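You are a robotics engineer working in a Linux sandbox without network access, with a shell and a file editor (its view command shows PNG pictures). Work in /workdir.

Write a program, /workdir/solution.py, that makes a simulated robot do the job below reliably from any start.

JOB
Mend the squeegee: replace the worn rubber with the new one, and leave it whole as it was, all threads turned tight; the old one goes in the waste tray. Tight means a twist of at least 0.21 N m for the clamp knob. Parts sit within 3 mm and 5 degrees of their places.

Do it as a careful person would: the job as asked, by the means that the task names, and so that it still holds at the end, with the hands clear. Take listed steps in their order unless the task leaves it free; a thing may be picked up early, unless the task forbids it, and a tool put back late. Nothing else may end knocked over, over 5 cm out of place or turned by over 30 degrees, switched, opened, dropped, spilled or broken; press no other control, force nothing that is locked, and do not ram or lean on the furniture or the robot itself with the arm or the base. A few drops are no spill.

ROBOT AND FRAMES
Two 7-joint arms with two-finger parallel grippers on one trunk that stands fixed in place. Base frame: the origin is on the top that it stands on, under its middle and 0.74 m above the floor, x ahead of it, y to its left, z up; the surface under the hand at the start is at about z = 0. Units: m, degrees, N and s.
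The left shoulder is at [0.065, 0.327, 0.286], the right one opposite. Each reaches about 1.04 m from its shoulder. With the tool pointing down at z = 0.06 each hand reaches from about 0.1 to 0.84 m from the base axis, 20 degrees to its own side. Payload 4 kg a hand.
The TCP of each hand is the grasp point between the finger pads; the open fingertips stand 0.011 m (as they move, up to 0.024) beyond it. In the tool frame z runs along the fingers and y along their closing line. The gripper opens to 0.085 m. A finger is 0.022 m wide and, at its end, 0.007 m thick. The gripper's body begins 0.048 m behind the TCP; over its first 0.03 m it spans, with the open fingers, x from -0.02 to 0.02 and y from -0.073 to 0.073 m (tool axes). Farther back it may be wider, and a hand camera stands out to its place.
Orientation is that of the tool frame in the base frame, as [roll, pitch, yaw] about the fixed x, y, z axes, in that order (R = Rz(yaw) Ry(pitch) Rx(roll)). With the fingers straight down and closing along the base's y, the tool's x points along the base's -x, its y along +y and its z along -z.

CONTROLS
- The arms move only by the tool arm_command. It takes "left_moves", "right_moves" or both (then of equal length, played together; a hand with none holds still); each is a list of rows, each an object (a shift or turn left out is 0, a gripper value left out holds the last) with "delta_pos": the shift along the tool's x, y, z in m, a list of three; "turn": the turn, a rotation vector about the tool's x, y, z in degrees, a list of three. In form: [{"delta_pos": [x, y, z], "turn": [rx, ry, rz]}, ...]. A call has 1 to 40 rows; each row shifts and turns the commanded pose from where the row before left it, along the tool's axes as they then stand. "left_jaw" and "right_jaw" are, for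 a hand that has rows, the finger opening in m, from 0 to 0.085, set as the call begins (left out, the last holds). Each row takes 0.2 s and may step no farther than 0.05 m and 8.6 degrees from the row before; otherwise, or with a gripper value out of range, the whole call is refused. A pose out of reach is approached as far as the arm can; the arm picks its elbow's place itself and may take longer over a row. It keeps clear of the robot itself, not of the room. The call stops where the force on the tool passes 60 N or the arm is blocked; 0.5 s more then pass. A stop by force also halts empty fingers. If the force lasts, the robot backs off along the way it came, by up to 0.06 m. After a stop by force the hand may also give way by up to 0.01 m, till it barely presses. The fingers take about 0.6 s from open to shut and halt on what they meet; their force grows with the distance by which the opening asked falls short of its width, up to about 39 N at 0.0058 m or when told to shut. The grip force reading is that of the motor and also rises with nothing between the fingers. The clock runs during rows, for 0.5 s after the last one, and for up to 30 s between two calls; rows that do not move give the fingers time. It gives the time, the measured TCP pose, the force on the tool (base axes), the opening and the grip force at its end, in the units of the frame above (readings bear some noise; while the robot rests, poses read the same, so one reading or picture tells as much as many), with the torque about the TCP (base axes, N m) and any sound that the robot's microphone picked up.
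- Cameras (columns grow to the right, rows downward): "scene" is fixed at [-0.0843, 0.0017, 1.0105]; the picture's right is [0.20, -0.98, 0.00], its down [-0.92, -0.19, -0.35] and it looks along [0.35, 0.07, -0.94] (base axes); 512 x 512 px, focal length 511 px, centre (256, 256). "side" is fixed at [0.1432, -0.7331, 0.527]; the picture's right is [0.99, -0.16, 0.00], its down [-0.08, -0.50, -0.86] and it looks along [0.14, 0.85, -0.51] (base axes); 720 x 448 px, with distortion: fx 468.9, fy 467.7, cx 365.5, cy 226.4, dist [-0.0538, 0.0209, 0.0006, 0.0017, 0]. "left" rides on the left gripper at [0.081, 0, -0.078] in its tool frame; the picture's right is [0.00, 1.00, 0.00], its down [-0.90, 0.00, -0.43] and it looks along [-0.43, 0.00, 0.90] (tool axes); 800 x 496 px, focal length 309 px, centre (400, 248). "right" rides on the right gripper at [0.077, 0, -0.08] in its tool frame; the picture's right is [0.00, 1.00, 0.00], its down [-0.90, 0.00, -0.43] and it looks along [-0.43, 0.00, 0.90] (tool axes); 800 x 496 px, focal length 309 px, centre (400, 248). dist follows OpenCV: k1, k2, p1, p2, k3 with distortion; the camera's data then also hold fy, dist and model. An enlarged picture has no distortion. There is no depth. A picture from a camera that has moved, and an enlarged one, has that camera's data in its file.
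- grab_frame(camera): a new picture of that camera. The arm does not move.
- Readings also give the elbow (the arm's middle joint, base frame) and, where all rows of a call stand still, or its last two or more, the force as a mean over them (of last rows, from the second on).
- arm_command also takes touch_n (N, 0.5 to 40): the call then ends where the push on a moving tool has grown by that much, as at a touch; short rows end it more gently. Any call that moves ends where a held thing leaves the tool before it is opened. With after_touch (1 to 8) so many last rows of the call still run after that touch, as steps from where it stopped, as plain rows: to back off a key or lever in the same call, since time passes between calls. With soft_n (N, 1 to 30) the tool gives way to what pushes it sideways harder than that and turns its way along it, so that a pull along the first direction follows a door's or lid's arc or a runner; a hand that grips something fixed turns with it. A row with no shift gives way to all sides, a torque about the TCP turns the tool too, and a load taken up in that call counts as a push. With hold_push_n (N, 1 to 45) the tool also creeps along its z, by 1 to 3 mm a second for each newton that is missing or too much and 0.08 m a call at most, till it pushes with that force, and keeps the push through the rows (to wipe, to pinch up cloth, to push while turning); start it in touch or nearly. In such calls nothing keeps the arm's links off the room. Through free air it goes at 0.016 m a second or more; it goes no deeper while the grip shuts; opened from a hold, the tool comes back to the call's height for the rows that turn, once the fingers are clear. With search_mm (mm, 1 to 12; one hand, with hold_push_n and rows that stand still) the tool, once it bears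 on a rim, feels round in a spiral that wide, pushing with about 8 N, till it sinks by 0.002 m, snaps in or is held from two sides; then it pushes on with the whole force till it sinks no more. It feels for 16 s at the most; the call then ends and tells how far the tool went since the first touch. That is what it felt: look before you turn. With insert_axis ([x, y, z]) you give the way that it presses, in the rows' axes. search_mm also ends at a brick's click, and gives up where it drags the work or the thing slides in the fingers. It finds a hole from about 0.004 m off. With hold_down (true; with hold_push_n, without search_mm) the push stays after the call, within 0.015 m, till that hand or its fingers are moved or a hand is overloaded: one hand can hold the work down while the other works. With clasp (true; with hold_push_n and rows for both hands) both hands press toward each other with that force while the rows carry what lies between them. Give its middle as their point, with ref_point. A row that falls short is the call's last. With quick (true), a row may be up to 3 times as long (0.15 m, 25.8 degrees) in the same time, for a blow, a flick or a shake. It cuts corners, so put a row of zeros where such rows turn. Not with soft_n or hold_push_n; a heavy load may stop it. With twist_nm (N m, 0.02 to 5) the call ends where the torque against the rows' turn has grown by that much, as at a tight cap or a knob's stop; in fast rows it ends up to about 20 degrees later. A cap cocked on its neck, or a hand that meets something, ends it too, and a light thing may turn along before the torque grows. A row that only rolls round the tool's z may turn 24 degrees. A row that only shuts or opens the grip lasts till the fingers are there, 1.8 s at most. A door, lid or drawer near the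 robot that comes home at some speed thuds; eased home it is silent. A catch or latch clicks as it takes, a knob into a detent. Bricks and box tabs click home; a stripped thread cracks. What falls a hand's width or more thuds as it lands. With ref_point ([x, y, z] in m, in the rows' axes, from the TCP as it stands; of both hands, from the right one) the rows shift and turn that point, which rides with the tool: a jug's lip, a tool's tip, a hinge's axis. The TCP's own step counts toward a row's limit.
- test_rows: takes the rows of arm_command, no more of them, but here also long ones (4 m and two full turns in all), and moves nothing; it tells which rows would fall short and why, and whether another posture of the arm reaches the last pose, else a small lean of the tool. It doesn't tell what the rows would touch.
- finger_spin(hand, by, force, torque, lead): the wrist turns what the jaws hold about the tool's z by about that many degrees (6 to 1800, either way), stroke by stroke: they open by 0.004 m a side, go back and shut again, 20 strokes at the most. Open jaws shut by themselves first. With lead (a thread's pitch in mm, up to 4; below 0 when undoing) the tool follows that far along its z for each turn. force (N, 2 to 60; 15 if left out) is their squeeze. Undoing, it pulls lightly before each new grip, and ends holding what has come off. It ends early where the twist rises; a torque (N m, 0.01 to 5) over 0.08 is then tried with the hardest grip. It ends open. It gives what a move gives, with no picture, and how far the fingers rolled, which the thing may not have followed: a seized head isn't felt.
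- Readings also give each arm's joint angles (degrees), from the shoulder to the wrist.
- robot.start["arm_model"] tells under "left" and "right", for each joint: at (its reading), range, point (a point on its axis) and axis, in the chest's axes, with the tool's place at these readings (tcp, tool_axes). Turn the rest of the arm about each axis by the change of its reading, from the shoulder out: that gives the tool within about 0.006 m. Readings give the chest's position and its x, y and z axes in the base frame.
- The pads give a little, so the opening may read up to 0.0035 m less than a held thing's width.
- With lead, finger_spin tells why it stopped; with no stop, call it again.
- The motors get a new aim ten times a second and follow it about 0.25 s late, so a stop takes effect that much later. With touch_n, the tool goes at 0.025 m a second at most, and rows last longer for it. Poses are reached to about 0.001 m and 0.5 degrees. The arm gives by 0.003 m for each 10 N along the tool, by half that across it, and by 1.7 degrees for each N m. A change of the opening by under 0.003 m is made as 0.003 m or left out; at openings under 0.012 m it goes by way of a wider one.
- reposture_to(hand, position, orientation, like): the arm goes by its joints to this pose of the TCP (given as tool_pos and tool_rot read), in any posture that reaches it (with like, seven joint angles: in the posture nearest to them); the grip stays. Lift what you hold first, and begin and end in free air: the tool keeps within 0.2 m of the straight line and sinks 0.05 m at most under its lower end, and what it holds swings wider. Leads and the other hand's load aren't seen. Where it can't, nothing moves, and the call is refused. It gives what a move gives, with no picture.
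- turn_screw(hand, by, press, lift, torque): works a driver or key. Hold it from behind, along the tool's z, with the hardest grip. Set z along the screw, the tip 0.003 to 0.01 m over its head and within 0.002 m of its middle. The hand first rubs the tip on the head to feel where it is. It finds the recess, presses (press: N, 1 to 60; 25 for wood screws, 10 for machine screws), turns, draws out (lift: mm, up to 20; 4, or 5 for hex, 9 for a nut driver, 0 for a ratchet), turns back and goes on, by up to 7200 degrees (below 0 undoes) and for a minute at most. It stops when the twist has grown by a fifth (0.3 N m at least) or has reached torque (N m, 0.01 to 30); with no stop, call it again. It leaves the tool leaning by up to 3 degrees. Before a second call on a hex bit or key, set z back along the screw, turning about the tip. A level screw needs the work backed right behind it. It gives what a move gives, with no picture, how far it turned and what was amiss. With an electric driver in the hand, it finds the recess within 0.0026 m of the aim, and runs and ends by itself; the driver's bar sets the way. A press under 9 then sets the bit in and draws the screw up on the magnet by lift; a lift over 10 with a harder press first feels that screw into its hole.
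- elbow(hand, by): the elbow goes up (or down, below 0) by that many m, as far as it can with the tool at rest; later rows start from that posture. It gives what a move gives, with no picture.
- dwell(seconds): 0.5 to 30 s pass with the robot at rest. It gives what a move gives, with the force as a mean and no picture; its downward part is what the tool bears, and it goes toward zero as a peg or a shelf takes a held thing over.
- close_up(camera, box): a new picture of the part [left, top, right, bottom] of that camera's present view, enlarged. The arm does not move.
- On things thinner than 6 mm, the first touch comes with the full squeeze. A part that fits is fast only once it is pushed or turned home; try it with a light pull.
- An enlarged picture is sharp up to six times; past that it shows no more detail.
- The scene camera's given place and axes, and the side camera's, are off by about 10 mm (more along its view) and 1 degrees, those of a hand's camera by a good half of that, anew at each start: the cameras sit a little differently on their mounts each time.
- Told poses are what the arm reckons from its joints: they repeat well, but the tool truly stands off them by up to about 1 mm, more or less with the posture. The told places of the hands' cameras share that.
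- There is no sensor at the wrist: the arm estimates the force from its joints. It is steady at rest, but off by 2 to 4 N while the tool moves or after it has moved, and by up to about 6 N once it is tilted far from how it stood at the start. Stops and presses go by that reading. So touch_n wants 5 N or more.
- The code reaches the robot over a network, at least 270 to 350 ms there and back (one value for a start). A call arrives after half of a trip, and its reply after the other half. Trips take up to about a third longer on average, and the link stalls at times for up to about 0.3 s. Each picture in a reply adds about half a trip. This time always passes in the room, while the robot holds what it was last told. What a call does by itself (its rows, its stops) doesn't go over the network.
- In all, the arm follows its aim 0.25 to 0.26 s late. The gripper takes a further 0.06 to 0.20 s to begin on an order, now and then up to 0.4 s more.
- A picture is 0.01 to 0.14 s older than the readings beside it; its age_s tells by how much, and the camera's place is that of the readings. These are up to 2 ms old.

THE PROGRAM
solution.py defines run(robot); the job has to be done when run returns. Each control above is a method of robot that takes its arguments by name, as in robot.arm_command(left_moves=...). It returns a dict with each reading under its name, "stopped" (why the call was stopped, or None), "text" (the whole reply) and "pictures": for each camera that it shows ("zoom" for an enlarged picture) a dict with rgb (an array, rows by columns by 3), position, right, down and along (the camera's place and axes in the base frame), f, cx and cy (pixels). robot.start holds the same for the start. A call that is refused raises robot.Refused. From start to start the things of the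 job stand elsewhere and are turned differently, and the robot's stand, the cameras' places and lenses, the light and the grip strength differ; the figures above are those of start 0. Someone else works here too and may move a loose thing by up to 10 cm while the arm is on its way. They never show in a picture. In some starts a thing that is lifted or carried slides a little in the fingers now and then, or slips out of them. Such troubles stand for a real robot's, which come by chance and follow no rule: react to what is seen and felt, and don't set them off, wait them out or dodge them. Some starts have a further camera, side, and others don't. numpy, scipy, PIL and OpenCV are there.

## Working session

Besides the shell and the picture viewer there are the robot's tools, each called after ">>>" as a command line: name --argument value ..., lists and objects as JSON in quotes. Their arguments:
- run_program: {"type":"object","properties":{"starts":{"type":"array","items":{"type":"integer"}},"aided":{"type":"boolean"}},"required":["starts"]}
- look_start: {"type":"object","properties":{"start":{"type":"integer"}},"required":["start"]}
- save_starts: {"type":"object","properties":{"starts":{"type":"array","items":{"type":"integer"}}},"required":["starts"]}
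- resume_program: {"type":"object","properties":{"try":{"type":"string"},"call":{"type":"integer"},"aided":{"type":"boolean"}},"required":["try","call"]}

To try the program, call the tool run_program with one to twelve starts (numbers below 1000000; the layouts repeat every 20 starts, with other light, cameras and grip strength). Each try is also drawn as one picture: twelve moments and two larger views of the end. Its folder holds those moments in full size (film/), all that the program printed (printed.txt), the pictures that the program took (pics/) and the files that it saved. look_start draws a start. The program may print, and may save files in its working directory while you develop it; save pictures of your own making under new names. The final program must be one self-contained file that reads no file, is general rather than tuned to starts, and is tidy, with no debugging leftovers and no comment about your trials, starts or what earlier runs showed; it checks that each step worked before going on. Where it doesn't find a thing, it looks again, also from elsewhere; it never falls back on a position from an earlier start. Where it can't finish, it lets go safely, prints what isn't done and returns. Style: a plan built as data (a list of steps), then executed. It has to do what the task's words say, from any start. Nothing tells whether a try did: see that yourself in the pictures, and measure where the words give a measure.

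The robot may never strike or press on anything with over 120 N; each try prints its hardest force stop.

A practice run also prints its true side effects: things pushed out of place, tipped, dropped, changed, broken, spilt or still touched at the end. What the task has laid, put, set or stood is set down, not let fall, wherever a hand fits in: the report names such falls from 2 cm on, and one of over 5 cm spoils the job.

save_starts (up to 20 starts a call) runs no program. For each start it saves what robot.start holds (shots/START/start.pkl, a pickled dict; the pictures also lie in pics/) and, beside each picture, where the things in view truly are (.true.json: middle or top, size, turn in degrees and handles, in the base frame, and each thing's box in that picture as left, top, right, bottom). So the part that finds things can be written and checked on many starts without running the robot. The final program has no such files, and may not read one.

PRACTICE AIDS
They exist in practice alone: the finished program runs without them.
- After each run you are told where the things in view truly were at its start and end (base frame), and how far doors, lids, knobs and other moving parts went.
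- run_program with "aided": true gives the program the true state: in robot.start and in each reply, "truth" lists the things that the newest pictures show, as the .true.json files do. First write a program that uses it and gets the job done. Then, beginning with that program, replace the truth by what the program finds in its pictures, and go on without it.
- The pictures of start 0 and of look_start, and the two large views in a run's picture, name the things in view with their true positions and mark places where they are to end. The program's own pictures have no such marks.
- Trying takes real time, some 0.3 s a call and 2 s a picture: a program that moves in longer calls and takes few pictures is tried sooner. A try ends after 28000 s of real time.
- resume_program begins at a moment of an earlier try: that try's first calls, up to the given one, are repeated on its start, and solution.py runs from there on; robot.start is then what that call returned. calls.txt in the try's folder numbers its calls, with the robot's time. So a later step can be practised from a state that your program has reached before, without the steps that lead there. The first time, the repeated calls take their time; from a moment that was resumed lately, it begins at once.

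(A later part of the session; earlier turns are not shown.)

```bash
cd /workdir; cat src/d_job.py
```

```text
# ------------------------------------------------------------------------------------ handling

HOVER, LOOK_Z, CLEARANCE = 0.055, 0.18, 0.01
HIGHEST_COST = 50
NUDGES = 0.0015 * np.array([(0, 0), (0, 0), (1, 0), (-1, 0), (0, 1), (0, -1)])

# A way to hold a part: the tool's tilt as it takes it and as it puts it down, and the grip.
Hold = namedtuple("Hold", "cost tilt last_tilt grip")
Transfer = namedtuple("Transfer", "cost hand hold take put goal")


class Part:
    """A loose slab: where it was last seen and, while it is held, where it sits in the tool.

    It is askew unless it is known to lie flat, with its top at one of its usual levels.
    """

    def __init__(self, shape, grips=(), seats=()):
        self.name, self.shape, self.grips, self.seats = shape.name, shape, grips, seats
        self.place = self.grip = self.in_tool = None
        self.askew = False
        self.body = np.array(list(product(np.linspace(-0.5, 0.5, int(shape.length / 0.012) + 2) * shape.length,
                                          np.linspace(-0.5, 0.5, 5) * shape.width, (0, -shape.thickness))))

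    def levels(self):
        return self.shape.thickness, *self.seats

    def level_of(self, place):
        """The usual level at which it lies flat if it is at this place, or None."""
        level = min(self.levels(), key=lambda level: abs(level - place.p[2]))
        highest = place.points(self.body)[:, 2].max()
        return level if level - 0.006 < place.p[2] and highest < level + 0.0035 + self.shape.fray / 2 else None

    def boxes(self):
        points = self.place.points(self.body)
        top = Place(at(points.mean(axis=0), points[:, 2].max()), self.place.yaw)
        block = [Box(top.backed(BLOCK.thickness), BLOCK.length, BLOCK.width)] if self.shape is BAR else []
        return [Box(top, self.shape.length, self.shape.width)] + block

    def holds(self, on_bench):
        """The ways to hold it."""
        grips = self.grips if on_bench else self.grips[:1]
        return [Hold(tilt / 9 + 2 * rank, tilt, tilt, grip) for tilt in (0, 10, 20, 28, 35) for rank, grip in enumerate(grips)]

    def yaws(self, place, hold):
        return wrap(place.yaw, 180) + np.arange(-360, 361, 180)

    def grasp(self, place, yaw, hold):
        """The tool's pose that takes it at a place."""
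        place, lean = place.headed(yaw), np.radians(hold.tilt)
        rise = fingertip(hold.grip.width) * np.cos(lean) + 0.011 * np.sin(lean) - hold.grip.depth
        return place._replace(p=place.point(-hold.grip.aside, 0, rise), pitch=place.pitch + hold.tilt)

    def aim(self, pose, goal):
        """The tool's pose, near this one, that brings it to a goal as it sits in the fingers."""
        return goal.headed(pose.yaw + self.in_tool.yaw).carrying(self.in_tool.inverse())

    def is_in(self, hand):
        return abs(hand.opening - self.grip.width) < 0.005

    def lies_at(self, goal):
        turn = wrap(self.place.yaw - goal.yaw, 360 if self.shape is BAR else 180)
        return not self.askew and np.linalg.norm(self.place.p - goal.p) < 0.003 and abs(turn) < 3


class Knob(Part):
    """A clamp knob. If it has tumbled, its pitch tells how far: 90 is on its side and 180 on its head."""

    def __init__(self, name, stud_x):
        super().__init__(KNOB)
        self.name, self.stud_x = name, stud_x
        self.wound = THREAD_ANGLE

    def top_on_stud(self):
        return np.interp(self.wound, (0, THREAD_ANGLE), (KNOB_LOOSE_TOP, KNOB_TOP))

    def wind(self, angle):
        self.wound = np.clip(self.wound + angle, 0, THREAD_ANGLE)
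        self.place = Place(at(self.place.p, self.top_on_stud()), 0.0)

    def levels(self):
        return KNOB.thickness, self.top_on_stud()

    def holds(self, on_bench):
        """A tumbled knob is rolled over on its way, as far as the hand can safely tilt."""
        if not self.place.pitch:
            return [Hold(tilt / 6, tilt, tilt, KNOB_GRIP) for tilt in ((0, 20, 35) if on_bench else (0,))]
        roll = min(self.place.pitch, 90)
        tilts = [(tilt, min(tilt + roll, 47)) for tilt in (-25, -15, -5)]
        return [Hold((roll - high + low) / 7 - low / 15, *pair, KNOB_GRIP)
                for low, high in tilts for pair in ((low, high), (high, low))]

    def yaws(self, place, hold):
        if place.pitch % 180:
            return wrap(place.yaw + 180 * (hold.last_tilt > hold.tilt)) + np.arange(-360, 361, 360)
        return np.arange(-400, 401, 20)

    def grasp(self, place, yaw, hold):
        yaw = place.headed(yaw).yaw if place.pitch % 180 else yaw
        beyond = 0.003 if hold.tilt else KNOB_GRIP.depth - KNOB_HEAD / 2
        return Place(place.point(0, 0, -KNOB_HEAD / 2), yaw, hold.tilt).backed(fingertip(KNOB_GRIP.width) - beyond)

    def aim(self, pose, goal):
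        return pose.shifted(goal.point(0, 0, -KNOB_HEAD / 2) - pose.carrying(self.in_tool).point(0, 0, -KNOB_HEAD / 2))

    def lies_at(self, goal):
        return not self.askew and np.linalg.norm(self.place.p - goal.p) < 0.0045


class Bench:
    """Two hands and what they know of the things on the bench: finding, reaching and carrying."""

    def __init__(self, robot):
        self.robot = robot
        self.both = [Hand(robot, "right"), Hand(robot, "left")]
        self.hands, self.hand, self.held = [], None, None
        self.chosen, self.setbacks, self.blocked = None, [], []
        self.holder = self.rest = self.scene = None
        self.scene_error = np.zeros(3)
        self.knobs = [Knob("first knob", -STUD_X), Knob("second knob", STUD_X)]
        self.bar = Part(BAR, BAR_GRIPS, [BAR_TOP])
        self.worn = Part(WORN_RUBBER, RUBBER_GRIPS, [SLOT_TOP, TRAY_FLOOR + WORN_RUBBER.thickness])
        self.new = Part(NEW_RUBBER, RUBBER_GRIPS, [SLOT_TOP, REST.thickness + NEW_RUBBER.thickness])
        self.tray = Part(TRAY)

    def on_holder(self, x, y, z):
        return Place(self.holder.point(x, y, z), self.holder.yaw)

    def on_stud(self, knob, z=None):
        return self.on_holder(knob.stud_x, STUD_Y, z or knob.top_on_stud())

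    def boxes(self, but):
        """All that stands on the bench but for one part."""
        boxes = [Box(self.on_holder(x, y, top), *size) for x, y, top, *size in FIXTURE_BOXES] + [self.rest, *STAND]
        return boxes + [box for part in (*self.knobs, self.bar, self.worn, self.new, self.tray)
                        if part is not but for box in part.boxes()]

    @property
    def fixture(self):
        return Box(self.on_holder(0, FIXTURE_Y, 0), FIXTURE.length, FIXTURE.width)

    def on_fixture(self, place):
        return self.fixture.gap(place.p) == 0

    # Choosing

    def retire(self):
        """Take the working hand out of the way."""
        if self.hand:
            self.hand.retire(self.hand.side * 75)
        self.hand = None

    def use(self, hand):
        if hand is not self.hand:
            self.retire()
        self.hand = hand

    def effort(self, transfer):
        """What a transfer costs, with a change of hands and with its likeness to those that went wrong."""
        likeness = sum(max(1 - transfer.take.angle_to(other.take) / 70, 0) for other in self.setbacks
                       if other.hand is transfer.hand and apart(other.take.p, transfer.take.p) < 0.025)
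        return transfer.cost + 1.5 * (transfer.hand is not self.hand) + 2 * likeness

    def choose(self, transfers, sweeps=(0, 0)):
        """Take up the easiest transfer whose poses its arm confirms; a sweep is a stroke at one of them."""
        ranked = sorted((t for t in transfers if t.cost < HIGHEST_COST), key=self.effort)
        for hand in dict.fromkeys(t.hand for t in ranked):
            self.use(hand)
            options = [t for t in ranked if t.hand is hand]
            while options:
                take, put = options[0].take, options[0].put
                taking = [take.backed(HOVER), take, take.turned(sweeps[0])]
                putting = [taking[-1].raised(TRAVEL_Z), put.raised(TRAVEL_Z), put, put.turned(sweeps[1]), put.backed(HOVER)]
                if hand.can_reach(*taking, *putting):
                    self.chosen = options[0]
                    return self.chosen
                bad = put if hand.can_reach(*taking) else take
                options = [t for t in options if t.take is not bad and t.put is not bad]
        if not self.held:
            self.retire()
        raise OutOfReach("no hand reaches there")

    def intrusion(self, pose):
        """How far the hand reaches in behind the fixture, towards the leaflet that stands there."""
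        x, y, z = self.holder.local(pose.points(GRIPPER)).T
        return np.max(y[(np.abs(x) < 0.2) & (z < 0.28)] - 0.085, initial=0)

    def crowding(self, grip, pose, boxes):
        """How near a grasp comes to other things."""
        if headroom(pose.points(GRIPPER), boxes, 0.008).min() < 0.004:
            return np.inf
        cramped = headroom(pose.points(finger_corners(grip, grip.opening)), boxes, 0.003).min() < 0
        return (self.intrusion(pose) / 0.01) ** 2 + 6 * cramped

    def stances(self, hand, part, place, hold, sweep=0):
        """The grasps of a part at a place, as (cost, pose)."""
        found, boxes = [], self.boxes(part)
        for yaw in part.yaws(place, hold):
            pose = part.grasp(place, yaw, hold)
            poses = [pose.turned(angle) for angle in {0, sweep / 2, sweep}]
            strain = max(hand.strain(each) for each in poses + [pose.shifted(0.1 * UP)])
            if np.isfinite(strain):
                found.append((strain + max(self.crowding(hold.grip, each, boxes) for each in poses), pose))
        return found

    def plan_transfer(self, part, goals, sweeps=(0, 0)):
        """Choose the hand, the grasp and one of the goals, given as (cost, place)."""
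        transfers = []
        on_bench = not any(self.on_fixture(place) for place in [part.place] + [goal for _, goal in goals])
        for hand, hold in product(self.hands, part.holds(on_bench)):
            takes = self.stances(hand, part, part.place, hold, sweeps[0])
            for goal_cost, goal in goals if takes else ():
                puts = self.stances(hand, part, goal, hold._replace(tilt=hold.last_tilt), sweeps[1])
                for (first, take), (second, put) in product(takes, puts):
                    turn = put.yaw - take.yaw - sweeps[0]
                    if part.shape is not BAR or abs(wrap(turn - goal.yaw + part.place.yaw)) < 90:
                        way = hold.cost + abs(turn) / 60 + abs(take.yaw - hand.pose.yaw) / 400
                        transfers.append(Transfer(goal_cost + first + second + way, hand, hold, take, put, goal))
        return self.choose(transfers, sweeps)

    def free_spots(self, part):
        """Clear places on the bench before and beside the fixture, as (cost, place), the best first."""
        taken, feet = self.boxes(part), [at(hand.shoulder, 0) for hand in self.both]
        # The bench is known to lie between the things that stand on it, and behind them under the leaflet.
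        corners = np.vstack([box.corners for box in (self.fixture, self.rest, *self.tray.boxes())])
        ground = ConvexHull(np.vstack([corners, corners + 0.1 * self.holder.axes[:, 1], *feet])[:, :2]).equations
        taken += self.blocked + [Box(Place(foot, 0), 0.14, 0.14) for foot in feet]
        if part.shape is KNOB and self.on_fixture(self.bar.place):
            # Leave the bar its spot and the rubbers their ways.
            taken += [Box(spot, BAR.length, BAR.width) for _, spot in self.free_spots(self.bar)[:1]]
            slot = self.holder.point(0, SLOT_Y)
            taken += [Box(Place((slot + end) / 2, heading(end - slot)), apart(slot, end), NEW_RUBBER.width)
                      for end in (self.tray.place.p, self.new.place.p)]

        centres = lattice(self.on_holder(0, -0.15, 0), 0.42, 0.19, 0.01).reshape(-1, 3)
        points = centres[:, None] + Place(np.zeros(3), self.holder.yaw).points(part.body[::2])
        room = np.min([box.gap(points).min(axis=1) for box in taken], axis=0)
        colours = np.log(self.scene.sample(points + self.scene_error) + 4)
        colours -= np.median(colours[room > 0], axis=(0, 1))
        clutter = ((np.ptp(colours, axis=-1) > 0.25) | (np.abs(colours[..., 1]) > 0.6)).mean(axis=1)
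        elbow_room = np.min([np.linalg.norm(centres - foot, axis=1) for foot in [*feet, np.zeros(3)]], axis=0)
        costs = (np.linalg.norm(centres - self.holder.p, axis=1) / 0.15 + np.linalg.norm(centres - part.place.p, axis=1) / 0.15
                 + 3 * clutter + (np.maximum(0.04 - room, 0) / 0.02) ** 2 + (np.maximum(0.17 - elbow_room, 0) / 0.03) ** 2
                 + 3 * (self.holder.local(centres)[:, 1] > -0.04))
        costs[(centres[:, :2] @ ground[:, :2].T + ground[:, 2]).max(axis=1) > 0] = np.inf
        costs[room < (0.022 if part.shape is KNOB else 0.012)] = np.inf

        spots = []
        while np.isfinite(costs.min()) and len(spots) < 5:
            best = centres[costs.argmin()]
            spots.append((costs.min(), Place(at(best, part.shape.thickness), self.holder.yaw)))
            costs[np.linalg.norm(centres - best, axis=1) < 0.045] = np.inf
        return spots

    # Finding

    def look_at_scene(self):
        self.scene = View(self.robot.grab_frame(camera="scene")["pictures"]["scene"])
        return self.scene

    def stations(self, point, z):
        """Bring a hand over a point, facing one way after another, and yield it each time."""
        for hand in sorted(self.hands, key=lambda hand: hand is not self.hand):
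            poses = [Place(at(point, z), self.holder.yaw + turn) for turn in range(-450, 451, 90)]
            for pose in sorted(poses, key=lambda pose: abs(pose.yaw - hand.pose.yaw)):
                if hand.strain(pose) < 5 and self.intrusion(pose) < 0.01:
                    self.use(hand)
                    if hand.can_reach(pose):
                        hand.travel(pose, 0.085)
                        yield hand

    def wide_views(self, near):
        """Views from over a point, of the whole scene and from before the fixture."""
        yield from (hand.look() for hand in islice(self.stations(near, 0.22), 3))
        self.retire()
        yield self.look_at_scene()
        yield from (hand.look() for hand in self.stations(self.holder.point(0, -0.1), 0.22))

    def leads(self, part, view, last, reach):
        """The rough places near its last one at which a wide view may show a part, the likeliest first."""
        if part.shape is KNOB:
            near = at(last.p, KNOB.thickness)
            kinds = find_rings(view, near, min(reach, 0.16)), find_lumps([view], near, reach, [KNOB.thickness])
            found = [Place(top, 0.0) for tops in kinds for top in sorted(tops, key=lambda top: apart(top, near))]
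            found = [place for place in found if not self.is_other_knob(part, view, place.p)]
            raised = [Place(view.relevel(place.p, KNOB_TOP), 0.0) for place in found]
            found = [high if self.on_fixture(high) else low for low, high in zip(found, raised)]
        else:
            found = sorted((place.headed(last.yaw) for place in rough_slabs(view, part.shape, last.p[2])),
                           key=lambda place: apart(place.p, last.p))
        return [place.shifted(-self.scene_error * (view is self.scene)) for place in found if apart(place.p, last.p) < reach]

    def spot(self, part, view, reach):
        """Note a part's rough place if a wide view shows it; returns whether it does."""
        for lead in self.leads(part, view, part.place, reach):
            part.place, part.askew = lead, True
            return True
        return False

    def search(self, part, reach=0.25):
        """Find a part, looking from one place after another and then closely at whatever may be it."""
        last, followed = part.place, []
        for view in self.wide_views(last.p):
            for lead in self.leads(part, view, last, reach):
                if all(apart(lead.p, other.p) > 0.02 for other in followed):
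                    followed.append(lead)
                    part.place, part.askew = lead, True
                    if any(self.sight(part) for _ in islice(self.stations(lead.p, 0.12 if part.shape is KNOB else LOOK_Z), 3)):
                        return
                    part.place = last
        raise Trouble(f"the {part.name} was not found")

    def is_other_knob(self, knob, view, point):
        """Whether a point lies in the line of sight to the other knob."""
        return any(apart(view.relevel(other.place.p, point[2]), point) < 0.018 for other in self.knobs if other is not knob)

    def side_view(self, *around):
        """A second view from a little to one side, if possible away from the back of the fixture."""
        hand, pose = self.hand, self.hand.pose
        aside = np.copysign(0.05, -pose.axes[:, 1] @ self.holder.axes[:, 1]) * at(pose.axes[:, 1], 0)
        for shift in (aside, -aside, 0.045 * unit(pose.yaw), -0.045 * unit(pose.yaw)):
            there = pose.shifted(shift + 0.01 * UP)
            if hand.can_reach(pose, there):
                hand.move(there, rests=2)
                view = hand.look(*around)
                hand.move(pose)
                return view
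        raise Trouble(f"the {hand.name} hand has no room for a second look")

    def sight_knob(self, knob):
        """One view confirms a knob's place; if it has changed, a second one tells how it lies."""
        last = knob.place
        view = self.hand.look(last.p, 0.06)
        if knob.askew or not any(apart(ring, last.p) < 0.002 for ring in find_rings(view, last.p, 0.003)):
            found = find_knobs([view, self.side_view(last.p, 0.06)], last.p, 0.045)
            found = [place for place in found if not self.is_other_knob(knob, view, place.p)]
            if not found:
                return False
            knob.place = min(found, key=lambda place: apart(place.p, last.p))
            head = knob.place.point(0, 0, -KNOB_HEAD / 2)
            if apart(head, self.on_stud(knob).p) < 0.005:
                knob.place = Place(head, 0.0).backed(KNOB_HEAD / 2)
        knob.askew = True
        for level in knob.levels():
            if not knob.place.pitch and abs(knob.place.p[2] - level) < 0.0035:
                for ring in find_rings(view, view.relevel(knob.place.p, level), 0.003)[:1]:
                    knob.place, knob.askew = Place(ring, 0.0), False
        return True

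    def sight_slab(self, part):
        """One view will do for a slab that lies flat; if it seems not to, a second one decides."""
        view = self.hand.look()
        place = find_slab(view, part.shape, part.place)
        if place is None:
            return self.spot(part, view, 0.15)
        if part.level_of(place) is None:
            place = fit_slab([view, self.side_view()], part.shape, place, FREE) or place
        level = part.level_of(place)
        part.place, part.askew = Place(view.relevel(place.p, level), place.yaw) if level else place, not level
        if part.shape is BAR:
            part.place = bar_heading(view, part.place)
        return True

    def sight(self, part):
        """Note the exact place of a part under the hand; returns whether it was seen."""
        return self.sight_knob(part) if part.shape is KNOB else self.sight_slab(part)

    def locate(self, part):
        """Bring a part's place up to date; it is a trouble if it lies far from where it was."""
        last, seen = part.place, self.sight(part)
        if not seen:
            self.search(part)
        if not seen or apart(part.place.p, last.p) > 0.035 or abs(part.place.slope - last.slope) > 35:
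            raise Trouble(f"the {part.name} does not lie as expected")

    def measure_holder(self, yaw):
        """Bring the squeegee's frame up to date, from the tips of its bare studs."""
        hand, tips = self.hand, []
        for knob in self.knobs:
            guess = self.on_stud(knob, STUD_TOP).p
            # One viewpoint serves for both, but a dull tip shows better from straight above.
            for point in (self.holder.point(0, STUD_Y) + 0.045 * unit(yaw), guess + 0.07 * unit(yaw), guess):
                pose = Place(at(point, LOOK_Z), yaw)
                if hand.can_reach(pose):
                    hand.travel(pose, 0.085)
                    tip = find_stud(hand.look(guess, 0.012), guess)
                    if tip is not None:
                        tips.append(tip)
                        break
        if len(tips) == 2 and abs(apart(*tips) - 2 * STUD_X) < 0.0015:
            self.holder = holder_from(tips)

    # Taking, carrying and putting down

    def approach(self, part, transfer):
        """Open the fingers round a part, going by what the hand sees on its way."""
        hand, pose, part.grip = self.hand, transfer.take, transfer.hold.grip
        for _ in range(4):
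            hand.travel(pose.backed(HOVER), part.grip.opening)
            self.locate(part)
            last, pose = pose, part.grasp(part.place, pose.yaw, transfer.hold)
            if not np.isfinite(self.crowding(part.grip, pose, self.boxes(part))):
                raise Trouble(f"there is no room for the hand at the {part.name}")
            if pose.near(last, 0.006, 5):
                break
        if part.askew:
            # Its height is less sure, so feel for what it lies on. The fingers lengthen as they shut.
            growth = fingertip(part.grip.width) - fingertip(part.grip.opening)
            hand.move(pose.backed(0.04))
            hand.lower(pose.backed(-0.003 - growth), 8, 0.004)
            hand.move(hand.pose.backed(0.001 + growth))
        else:
            hand.move(pose.backed(0.02), rests=2)
            if hand.lower(pose, 12, 0.005) > 0.003:
                raise Trouble(f"the fingers met something over the {part.name}")

    def seize(self, part):
        self.hand.set_jaw(0.0)
        if not part.is_in(self.hand):
            part.askew = True
            raise Trouble(f"the fingers missed the {part.name}")
        part.in_tool = self.hand.pose.inverse().carrying(part.place)
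        if part.shape is not KNOB:
            part.in_tool = part.in_tool._replace(roll=0.0)
        self.held = part
        self.see_in_hand(part, hanging=False)

    def see_in_hand(self, part, hanging=True):
        """Measure anew where a held part sits in the fingers, in which it may have slid."""
        hand = self.hand
        if not part.is_in(hand):
            raise Trouble(f"the {part.name} has slipped out")
        last, place = hand.pose.carrying(part.in_tool), None
        if part.shape is not KNOB:
            squeezed = part.shape if part.shape is BAR else part.shape._replace(width=hand.opening - 0.0005)
            place = fit_slab([hand.look()], squeezed, last, HELD)
        elif abs(hand.pose.pitch) < 3 and last.slope < 10:
            view = hand.look(last.p, 0.025)
            for ring in find_rings(view, last.p, 0.012)[:1]:
                # One view can't tell a knob that has sunk from one that is nearer the camera.
                eye, x = hand.pose.local(view.eye)[0], hand.pose.local(ring)[0]
                stretch = max((part.in_tool.p[0] - eye) / (x - eye), 1) if hanging else 1
                place = last._replace(p=view.eye + (ring - view.eye) * stretch)
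        if place and np.linalg.norm(place.p - last.p) < 0.02:
            part.in_tool = hand.pose.inverse().carrying(place)

    def carry(self, part, put):
        """Lift a held part and take it over to a pose, low over what lies on the way."""
        hand, boxes = self.hand, self.boxes(part)
        way = [hand.pose] + hand.pose.way_to(put, 0.015, 6)
        load = np.vstack([part.in_tool.points(part.body), finger_corners(part.grip, part.grip.width + 0.006), GRIPPER])
        heights = np.array([pose.p[2] + CLEARANCE - headroom(pose.points(load), boxes, 0.01).min() for pose in way])
        heights = np.minimum(np.maximum.accumulate(heights), np.maximum.accumulate(heights[::-1])[::-1])
        steps = np.arange(len(way))
        heights = (heights - 0.012 * np.abs(steps - steps[:, None])).max(axis=1)
        way = [pose._replace(p=at(pose.p, z)) for pose, z in zip(way, heights)]
        hand.move(way[0], step=0.008)
        hand.move(*way[1:], step=0.03)

    def set_down(self, part, put, goal):
        """Lower a held part till it bears; returns how far over its goal that was."""
        self.see_in_hand(part)
        pose = part.aim(put, goal)
        self.hand.settle(pose.raised(max(self.hand.pose.p[2], pose.p[2] + 0.005)))
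        return self.hand.lower(pose.shifted(-0.004 * UP), 5, 0.002) - 0.004

    def insert(self, part, put, goal):
        """Set a held part into a seat that it only just fits, feeling round for it if it bears early."""
        hand, height = self.hand, self.hand.pose.p[2]
        for x, y in NUDGES:
            if self.set_down(part, put, goal._replace(p=goal.point(x, y))) > 0.002:
                hand.play([STILL] * 3, hold_push_n=8, search_mm=3)
            if hand.pose.carrying(part.in_tool).p[2] < goal.p[2] + 0.0025:
                return
            hand.move(hand.pose.raised(height), step=0.006)
        raise Trouble(f"the {part.name} did not go into its seat")

    def release(self, part, goal):
        """Open the fingers, draw back and see where the part lies."""
        place = self.hand.pose.carrying(part.in_tool)
        part.place, part.askew = Place(at(place.p, goal.p[2]), place.yaw), False
        self.hand.set_jaw(part.grip.opening)
        self.held = None
        self.hand.move(self.hand.pose.backed(HOVER), step=0.02)
        self.locate(part)

    def lay(self, part, put, goal):
        """Carry a held part to a goal and leave it there."""
        self.carry(part, part.aim(put, goal))
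        if self.set_down(part, put, goal) > 0.012:
            self.blocked.append(Box(goal, part.shape.length, part.shape.width))
            raise Trouble(f"something is in the way of the {part.name}")
        self.release(part, goal)

    def put_aside(self, part):
        """Lay a held part on a free spot, in whatever grasp it is held."""
        hand, pose = self.hand, self.hand.pose
        part.place = pose.carrying(part.in_tool)
        puts = [(cost, part.aim(pose, spot), spot) for cost, spot in self.free_spots(part)]
        transfer = self.choose([Transfer(cost + hand.strain(put), hand, None, pose, put, spot) for cost, put, spot in puts])
        self.lay(part, transfer.put, transfer.goal)

    def let_go(self):
        """After a trouble: set down what is held, open the fingers, rise and see what has become of it."""
        self.setbacks += [self.chosen] if self.chosen else []
        self.chosen = None
        if self.held and self.held.is_in(self.hand):
            try:
                self.put_aside(self.held)
            except Trouble:
                if self.held and self.held.is_in(self.hand):
                    self.hand.lower(self.hand.pose._replace(p=at(self.hand.pose.p, 0.02)), 5, 0.003)
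        hand, part, self.held = self.hand, self.held, None
        if part:
            place = hand.pose.carrying(part.in_tool)
            part.place, part.askew = Place(at(place.p, part.shape.thickness), place.yaw), True
        if hand and not hand.perched:
            hand.set_jaw(part.grip.opening if part else min(hand.opening + 0.016, 0.085))
            hand.move(hand.pose.raised(TRAVEL_Z), step=0.02)
        if part and not self.sight(part):
            self.search(part)
```

```bash
cd /workdir; cat src/e_steps.py; cat /tmp/ed.py; cat build.sh; cat dev/harness.py; cat dev/test_drop.py
```

```text
# --------------------------------------------------------------------------------------- the job


class Mending(Bench):
    """The steps of the job. Each one checks its result, and may be begun again after a trouble."""

    def find_squeegee(self):
        for hand in self.both:
            hand.move(hand.pose.raised(PERCH_Z))
            attempt(self, hand.straighten)
        self.holder = find_fixture(self.look_at_scene())
        if self.holder is None:
            for hand in self.both:
                hand.retire(hand.side * min(hand.side * hand.bearing(hand.pose.p) + 25, 75))
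            raise Trouble("the squeegee was not found")
        self.hands = [hand for hand in self.both if self.holder.local(hand.shoulder)[1] < 0.1] or self.both
        for hand in self.both:
            hand.retire(hand.side * 75 if hand in self.hands else 0)
        self.holder = find_fixture(self.look_at_scene()) or self.holder

    def calibrate(self):
        """Find how each hand's camera sits on its mount, by looking at the knobs from several sides."""
        rough, first_seen = self.holder, None
        for hand in sorted(self.hands, key=lambda hand: apart(hand.shoulder, rough.p)):
            self.use(hand)
            yaws = rough.yaw + np.arange(-540, 541, 180)
            first = min(yaws, key=lambda yaw: abs(yaw - hand.bearing(rough.p) - hand.side * 90))
            sightings = []
            for turn, z, aside in ((0, 0.2, -0.03), (0, 0.11, 0), (90, 0.16, -0.03), (180, 0.11, -0.02), (180, 0.2, 0)):
                pose = Place(self.holder.point(0, aside, z), first + hand.side * turn)
                if not hand.can_reach(pose):
                    continue
                hand.travel(pose)
                knobs = [self.on_stud(knob).p for knob in self.knobs]
                view = hand.look(knobs, 0.045)
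                rings = [find_rings(view, knob, 0.045) for knob in knobs]
                sightings += [(view, index, view.pixel(found[0])) for index, found in enumerate(rings) if found]
                if all(rings) and len(sightings) == 2:
                    self.holder = holder_from([found[0] for found in rings])
            if len(sightings) < 6:
                raise Trouble(f"the {hand.name} hand did not see the knobs")
            correction, knobs, miss = solve_mount(sightings, knobs)
            if miss > 0.001 or abs(apart(*knobs) - 2 * STUD_X) > 0.002:
                raise Trouble(f"the views of the {hand.name} hand do not agree")
            # Each arm reckons its place a little differently; the first one sets the frame for both.
            self.holder = first_seen = first_seen or holder_from(knobs)
            hand.correction, hand.offset = correction, hand.offset + holder_from(knobs).p - self.holder.p

        self.scene_error = (find_fixture(self.scene) or rough).p - self.holder.p
        for knob in self.knobs:
            knob.place = self.on_stud(knob)
        self.bar.place = self.on_holder(0, BAR_Y, BAR_TOP)
        self.worn.place = self.on_holder(0, SLOT_Y, SLOT_TOP)

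    def find_supplies(self):
        for part in (self.new, self.tray):
            part.place = self.on_holder(0, -0.1, part.levels()[-1])
            if not self.spot(part, self.scene, 0.6):
                self.search(part, 0.6)
        self.rest = Box(self.new.place.backed(-NEW_RUBBER.thickness), REST.length, REST.width)

    def take_off(self, knob):
        """Undo a knob and lay it aside."""
        if knob.place.pitch or apart(knob.place.p, self.on_stud(knob).p) > 0.004:
            knob.wound = 0
            return self.clear_away(knob)
        transfer = self.plan_transfer(knob, self.free_spots(knob), (STROKE, 0))
        hand = transfer.hand
        self.approach(knob, transfer)
        while knob.wound > 0 and not knob.askew:
            hand.stroke(STROKE)
            knob.wind(-STROKE)
        # The last strokes pull at the knob, for which it is taken deeper.
        hand.move(hand.pose.backed(-0.004))
        for _ in range(2 * THREAD_ANGLE // STROKE):
            reply = self.robot.finger_spin(hand=hand.name, by=-STROKE, force=30, torque=0.6, lead=-1000 * THREAD_PITCH)
            stopped = hand.read(reply)
            if stopped:
                break
            hand.roll(transfer.take.yaw - hand.pose.yaw, KNOB_GRIP.opening - 0.004)
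        if "come off" not in str(stopped) or not knob.is_in(hand):
            raise Trouble(f"the {knob.name} did not come off")
        knob.wound = 0
        knob.place = Place(hand.pose.point(0, 0, KNOB_GRIP.depth - fingertip(KNOB_GRIP.width)), 0.0)
        self.seize(knob)
        self.lay_aside(knob, transfer)

    def clear_away(self, part):
        """Take a part up and lay it on a free spot."""
        transfer = self.plan_transfer(part, self.free_spots(part))
        self.approach(part, transfer)
        self.seize(part)
        self.lay_aside(part, transfer)

    def plan_move(self, part, goal, sweeps=(0, 0)):
        """Plan to take a part to a goal; if no hand can do that in one go, first lay it on a free spot."""
        try:
            return self.plan_transfer(part, [(0, goal)], sweeps)
        except OutOfReach:
            self.clear_away(part)
            return self.plan_transfer(part, [(0, goal)], sweeps)

    def lay_aside(self, part, transfer):
        self.lay(part, transfer.put, transfer.goal)
        if part.askew:
            raise Trouble(f"the {part.name} does not lie flat on the bench")

    def worn_is_in_tray(self):
        return self.worn.place.p[2] < 0.022 and self.tray.boxes()[0].gap(self.worn.boxes()[0].corners).max() < 0.003

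    def throw_out_worn(self):
        """Lay the worn rubber in the waste tray."""
        level = TRAY_FLOOR + WORN_RUBBER.thickness
        transfer = self.plan_move(self.worn, self.tray.place.backed(level - TRAY.thickness))
        self.hand.travel(transfer.put.raised(LOOK_Z), 0.085)
        self.locate(self.tray)
        if self.worn_is_in_tray():
            return
        self.approach(self.worn, transfer)
        self.seize(self.worn)
        self.lay(self.worn, transfer.put, self.tray.place.backed(level - TRAY.thickness))
        self.hand.move(self.hand.pose.raised(LOOK_Z), jaw=0.085)
        self.locate(self.tray)
        if not self.worn_is_in_tray():
            raise Trouble("the worn rubber does not lie in the tray")

    def seat(self, part, y, top):
        """Put the new rubber or the bar in its place on the holder."""
        if part.lies_at(self.on_holder(0, y, top)):
            return
        transfer = self.plan_move(part, self.on_holder(0, y, top))
        if part is self.bar and not self.on_fixture(part.place):
            self.measure_holder(transfer.put.yaw)
        goal, planned = self.on_holder(0, y, top), part.place
        self.approach(part, transfer)
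        if part.shape is BAR and abs(wrap(part.place.yaw - planned.yaw)) > 90:
            raise Trouble("the clamp bar lies the other way round")
        self.seize(part)
        self.carry(part, part.aim(transfer.put, goal))
        self.insert(part, transfer.put, goal)
        self.release(part, goal)
        if not part.lies_at(goal):
            raise Trouble(f"the {part.name} does not lie in its seat")

    def put_on(self, knob):
        """Set a knob on its stud, down to the start of the thread."""
        if knob.lies_at(self.on_stud(knob)):
            return
        if knob.askew or self.on_fixture(knob.place):
            self.take_off(knob)
        goal, end = self.on_stud(knob), self.on_stud(knob, STUD_TOP - 0.001).p
        transfer = self.plan_move(knob, goal, (0, -STROKE))
        hand = transfer.hand
        hand.travel(transfer.put.backed(HOVER), KNOB_GRIP.opening)
        seen = find_stud_over_bar(hand.look(end, 0.012), end)
        if seen is not None:
            goal = goal._replace(p=at(seen, KNOB_LOOSE_TOP))
        self.approach(knob, transfer)
        self.seize(knob)
        self.carry(knob, knob.aim(transfer.put, goal))
        if self.set_down(knob, transfer.put, goal) > 0.003:
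            hand.play([STILL] * 3, hold_push_n=8, search_mm=3)
            if np.linalg.norm(hand.pose.carrying(knob.in_tool).p - goal.p) > 0.0045:
                raise Trouble(f"the {knob.name} did not go onto its stud")
        self.release(knob, goal)
        if not knob.lies_at(self.on_stud(knob)):
            raise Trouble(f"the {knob.name} does not sit on its stud")

    def turn_tight(self, knob):
        """Run a knob down its thread in quick strokes, then tighten it in small, measured turns."""
        self.put_on(knob)
        transfer = self.plan_transfer(knob, [(0, knob.place)], (-STROKE, 0))
        hand = transfer.hand
        self.approach(knob, transfer)
        if knob.askew:
            raise Trouble(f"the {knob.name} has not followed its thread")
        while knob.wound < THREAD_ANGLE - STROKE:
            hand.idle_twists.append(hand.stroke(-STROKE))
            knob.wind(STROKE)
        self.tighten(knob)
        hand.set_jaw(KNOB_GRIP.opening)
        hand.move(hand.pose.backed(HOVER), step=0.02)
        self.locate(knob)
        if not knob.lies_at(self.on_stud(knob, KNOB_TOP)):
            raise Trouble(f"the {knob.name} has not come down on the bar")

    def tighten(self, knob):
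        """Turn till the twist, averaged over several readings, has risen well over what counts as tight."""
        hand = self.hand
        idle, best = np.median(hand.idle_twists), 0.0
        angles, twists = [-60.0] * 8 + [0.0], [idle] * 9
        knob.wind(STROKE)
        for stroke in range(1, 7):
            hand.set_jaw(0.0)
            while angles[-1] < stroke * STROKE:
                # The reading drifts, so it is also compared with that of a little earlier.
                base = max(idle, np.mean([twist for angle, twist in zip(angles, twists) if -70 <= angle - angles[-1] <= -30] or idle))
                best = max(best, np.mean(twists[-8:]) - base)
                if best > 1.5 * TIGHT_NM or np.mean(twists[-8:]) - idle > 2.3 * TIGHT_NM:
                    return
                angle = 6.0 if np.mean(twists[-3:]) - base < 0.5 * TIGHT_NM else 1.5
                hand.roll(-angle, rise=-THREAD_PITCH * angle / 360)
                angles.append(angles[-1] + angle)
                twists.append(hand.twist)
            if stroke > 1 and best > 1.3 * TIGHT_NM:
                return
            hand.roll(STROKE, KNOB_GRIP.opening - 0.004)
        raise Trouble(f"the {knob.name} does not get tight")


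Step = namedtuple("Step", "aim action arguments", defaults=((),))
ATTEMPTS = 12


def make_plan(job):
    first, second = job.knobs
    return [
        Step("find the squeegee", job.find_squeegee),
        Step("calibrate the hands' cameras", job.calibrate),
        Step("find the new rubber and the waste tray", job.find_supplies),
        Step("take off the first knob", job.take_off, [first]),
        Step("take off the second knob", job.take_off, [second]),
        Step("lift off the clamp bar", job.clear_away, [job.bar]),
        Step("lay the worn rubber in the waste tray", job.throw_out_worn),
        Step("lay the new rubber in the holder", job.seat, [job.new, SLOT_Y, SLOT_TOP]),
        Step("put the clamp bar back", job.seat, [job.bar, BAR_Y, BAR_TOP]),
        Step("put the first knob on", job.put_on, [first]),
        Step("turn the first knob tight", job.turn_tight, [first]),
        Step("put the second knob on", job.put_on, [second]),
        Step("turn the second knob tight", job.turn_tight, [second]),
        Step("take the hands clear", job.retire),
    ]


def attempt(job, action, *arguments):
    """Whether an action went through."""
    try:
        action(*arguments)
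        return True
    except (Trouble, job.robot.Refused) as trouble:
        print(f"   {trouble}")
        return False


def perform(job, step):
    """Carry out a step, beginning it again after each trouble."""
    for _ in range(ATTEMPTS):
        if attempt(job, step.action, *step.arguments):
            return True
        attempt(job, job.let_go)
    return False


def run(robot):
    job = Mending(robot)
    plan = make_plan(job)
    for index, step in enumerate(plan):
        print(f"{index + 1}. {step.aim}")
        if not perform(job, step):
            attempt(job, job.retire)
            print("Not done: " + "; ".join(rest.aim for rest in plan[index:]))
            return
    print("The squeegee is mended.")
def sub(path, old, new):
    s=open(path).read(); assert s.count(old)==1,(path,old,s.count(old)); open(path,'w').write(s.replace(old,new))
def span(path, first, last, new):
    s=open(path).read(); assert s.count(first)==1,(first,s.count(first)); i=s.index(first); j=s.index(last,i); open(path,'w').write(s[:i]+new+s[j:])
A,B,C,D,E=[f'/workdir/src/{n}.py' for n in ('a_parts','b_vision','c_motion','d_job','e_steps')]
#!/bin/bash
# build.sh [dev [state-file|-] [test-file]]
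cd /workdir; cat src/a_parts.py src/b_vision.py src/c_motion.py src/d_job.py src/e_steps.py > solution.py
[ "$1" = dev ] && cat dev/harness.py >> solution.py
[ -n "$2" ] && [ "$2" != - ] && echo "_RESUME = '$(base64 -w0 $2)'" >> solution.py
[ -n "$3" ] && cat $3 >> solution.py
python3 -m py_compile solution.py && wc -l solution.py


# ==== DEV HARNESS ====
import time as _time, pickle as _pickle, traceback as _tb, builtins as _b, io as _io, zlib as _zlib, base64 as _b64
np.set_printoptions(precision=1, suppress=True, linewidth=200)
_log = open('log.txt', 'w')
_S = dict(t=0, truth={}, n=0, step=0)
_RESUME = None
_TEST = None
def L(*a):
    _b.print(f"[{_S['t']:.0f} #{_S['n']}]", *a, file=_log, flush=True)
def print(*a):
    L('##', *a)
    if str(a[0]).startswith(('  ', 'Not', 'The')): _b.print(f"[{_S['t']:.0f} s, step {_S['step']}]", *a)
def _truth(part, place):
    name = 'clamp knob' if part.shape is KNOB else part.name
    ts = _S['truth'].get(name)
    return ts and min(ts, key=lambda t: apart(t['centre'], place.p))
def _err(part, place=None):
    place = place or part.place
    t = _truth(part, place)
    s = f"{part.name} at {place.p * 1e3} ypr {place.yaw:.1f} {place.pitch:.1f} {place.roll:.1f}" + ' ASKEW' * part.askew
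    c = place.point(0, 0, {KNOB: -.0105, BAR: .0055, TRAY: -.015}.get(part.shape, -.005))
    return s if not t else s + f" ERR {(c - t['centre']) * 1e3} {wrap(place.yaw - t['yaw'], 180):.1f} tilt {t.get('tilt')}"
class _Robot:
    def __init__(s, r): s.r, s.start, s.Refused = r, r.start, r.Refused
    def __getattr__(s, name):
        def call(**k):
            try: rep = getattr(s.r, name)(**k)
            except s.r.Refused as e:
                L('REFUSED', name, e); raise
            _S['rep'] = rep; _S['n'] += 1; _S['t'] = rep.get('t', _S['t']); _S['j'] = {h: [round(a) for a in rep.get(h + '_joint angles', [])] or _S.get('j', {}).get(h) for h in ('left', 'right')}
            if rep.get('truth'):
                for n in {t['name'] for t in rep['truth']}: _S['truth'][n] = [t for t in rep['truth'] if t['name'] == n and 'centre' in t]
            extra = ' | '.join(l for l in rep['text'].split('\n') if not l.startswith(('t:', 'left_', 'right_', 'chest', 'left joints', 'right joints')))
            extra = extra.replace("the force on the tool changed by as much as was asked; the commanded pose now lies on the row's line, as far along as the tool got", 'touch')
            if extra and name not in ('grab_frame', 'close_up') and 'every row is in reach' not in extra: L('  >', name, extra[:260])
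            return rep
        return call
def _wrap(cls, name, after):
    old = getattr(cls, name)
    def new(self, *a, **k):
        r = old(self, *a, **k)
        try: after(self, r, *a, **k)
        except Exception as e: L('log error', name, repr(e))
        return r
    setattr(cls, name, new)
def _save(hand, view, *a, **k):
    keep = dict(view.__dict__); keep['rgb'] = view.rgb.astype(np.uint8); keep['tool'] = (tuple(view.tool[0]), view.tool[1])
    _pickle.dump(dict(view=keep, truth=_S['truth'], around=a), open(f"w{_S['n']:04d}.pkl", 'wb'))
_holder = lambda s: (s.holder.p * 1e3, f'{s.holder.yaw:.2f}', [(t['centre'], t['yaw']) for t in _S['truth'].get('squeegee holder', [])])
_off = lambda h, pose: ((h.pose.p - pose.p) * 1e3, np.subtract(h.pose[1:], pose[1:]))
_wrap(Hand, 'look', _save)
_wrap(Hand, 'settle', lambda h, r, pose: L('  settle', *_off(h, pose)))
_wrap(Hand, 'lower', lambda h, r, pose, *a: L('  lower', *_off(h, pose), _S['j'][h.name]))
_wrap(Bench, 'sight', lambda s, r, part: L('  sight', _err(part) if r else part.name + ' NONE'))
_wrap(Bench, 'spot', lambda s, r, part, *a: L('  spot', _err(part) if r else part.name + ' NONE'))
_wrap(Bench, 'see_in_hand', lambda s, r, part, **k: L(f'  in hand w={s.hand.opening}', part.in_tool.p * 1e3, np.array(part.in_tool[1:]), _err(part, s.hand.pose.carrying(part.in_tool))))
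_wrap(Bench, 'choose', lambda s, r, *a: L(f'  choose {r.hand.name} cost {r.cost:.1f}', *[(np.round(p.p * 1e3).tolist(), *[round(float(v)) for v in p[1:]]) for p in (r.take, r.put)]))
_wrap(Bench, 'measure_holder', lambda s, r, *a: L('  holder', *_holder(s)))
_wrap(Mending, 'calibrate', lambda s, r: L('  cal', *_holder(s), [(h.name, h.correction * 1e3, h.offset * 1e3) for h in s.hands], s.scene_error * 1e3))
_wrap(Hand, 'retire', lambda h, r, b: L('  retired', h.name, _S['j'][h.name]))
_wrap(Hand, 'straighten', lambda h, r: L('  straightened', h.name, _S['j'][h.name]))
_old_stud2 = find_stud_over_bar
def find_stud_over_bar(view, near, *a):
    r = _old_stud2(view, near, *a); L('  stud', *([None] if r is None else (r * 1e3, (r - near) * 1e3))); return r
_old_stud = find_stud
def find_stud(view, near, *a):
    r = _old_stud(view, near, *a); L('  stud', *([None] if r is None else (r * 1e3, (r - near) * 1e3))); return r
_old_roll = Hand.roll
def _roll(h, angle, jaw=None, rise=0.0):
    _old_roll(h, angle, jaw, rise)
    if jaw is None or jaw == 0:
        ks = _S['truth'].get('clamp knob'); k = ks and min(ks, key=lambda t: apart(t['centre'], h.pose.p))
        _S.setdefault('rolls', []).append((round(angle, 1), h.twist, h.opening, k and k['yaw']))
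Hand.roll = _roll
def _rolls(s, r, *a):
    L('  rolls', ' '.join(f'{a:g}:{t:.2f}:{w * 1e3:.1f}:{y}' for a, t, w, y in _S.pop('rolls', [])))
_wrap(Mending, 'tighten', _rolls); _wrap(Mending, 'take_off', _rolls)
class _P(_pickle.Pickler):
    def persistent_id(s, o):
        if isinstance(o, _Robot): return ('robot',)
        if isinstance(o, (type, Slab, Grip)):
            for k, v in globals().items():
                if v is o and not k.startswith('_'): return ('g', k)
class _U(_pickle.Unpickler):
    def persistent_load(s, i): return _S['robot'] if i[0] == 'robot' else globals()[i[1]]
def _dump(job):
    f = _io.BytesIO(); rgb = job.scene and job.scene.rgb
    if job.scene: job.scene.rgb = rgb.astype(np.uint8)
    _P(f).dump((job, _S['step'], _S['n']))
    if job.scene: job.scene.rgb = rgb
    open(f"state{_S['n']:04d}.z", 'wb').write(_zlib.compress(f.getvalue()))
_old_attempt = attempt
def attempt(job, action, *arguments):
    if action.__name__ not in ('let_go', 'straighten'): _dump(job); L('  state', _S['step'], action.__name__)
    return _old_attempt(job, action, *arguments)
_old_perform = perform
def perform(job, step):
    _S['step'] += 1
    return _old_perform(job, step)
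_run = run
def run(robot):
    t0 = _time.time(); _S['robot'] = robot = _Robot(robot)
    try:
        if _RESUME:
            job, step, _S['n'] = _U(_io.BytesIO(_zlib.decompress(_b64.b64decode(_RESUME)))).load()
            job.scene.rgb = job.scene.rgb.astype(np.float32); _S['step'] = step - 1
            if _TEST: _TEST(job)
            else:
                for s in make_plan(job)[step - 1:]:
                    print(s.aim)
                    if not perform(job, s): print('Not done', s.aim); break
        elif _TEST: _TEST(Mending(robot))
        else: _run(robot)
    except Exception:
        L(_tb.format_exc()); _b.print(_tb.format_exc())
    _b.print('real', round(_time.time() - t0), 'robot', _S['t'])

ATTEMPTS = 10
_D = dict(armed=False, rng=np.random.default_rng())
_old_carry = Bench.carry
def _carry(job, part, put):
    if not _D['armed']: return _old_carry(job, part, put)
    _D['armed'] = False
    hand, calls = job.hand, []
    def move(*poses, step=0.04, **k):
        calls.append(1)
        if len(calls) == 1: return Hand.move(hand, *poses, step=step, **k)
        rows = hand.rows(poses, step); k = int(_D['rng'].integers(0, max(len(rows) - 2, 1)))
        if k: hand.play_through(rows[:k])
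        L('DROP', part.name, k, len(rows), hand.pose.p * 1e3)
        try: hand.play(rows[k:k + 4], hand.opening + 0.008)
        except Trouble: pass
        hand.set_jaw(0.0)
        hand.opening = 0.0
        raise Trouble('TEST drop')
    hand.move = move
    try: _old_carry(job, part, put)
    finally: del hand.move
Bench.carry = _carry
def _go(job, action, *a, drop=True):
    _D['armed'] = drop
    L('STEP', action.__name__, getattr(a[0], 'name', '') if a else '')
    ok = perform(job, Step('', action, a))
    if not ok:
        print('Not done', action.__name__); job.retire(); raise SystemError('test failed')
def _TEST(job):
    k1, k2 = job.knobs
    for a in (job.find_squeegee, job.calibrate, job.find_supplies): _go(job, a, drop=False)
    _go(job, job.take_off, k1); _go(job, job.take_off, k2); _go(job, job.clear_away, job.bar)
    _go(job, job.throw_out_worn); _go(job, job.seat, job.new, SLOT_Y, SLOT_TOP); _go(job, job.seat, job.bar, BAR_Y, BAR_TOP)
    for _ in range(2):
        _go(job, job.clear_away, job.bar); _go(job, job.seat, job.bar, BAR_Y, BAR_TOP)
    for k in (k1, k2, k1):
        _go(job, job.put_on, k); _go(job, job.clear_away, k)
    job.retire()
```

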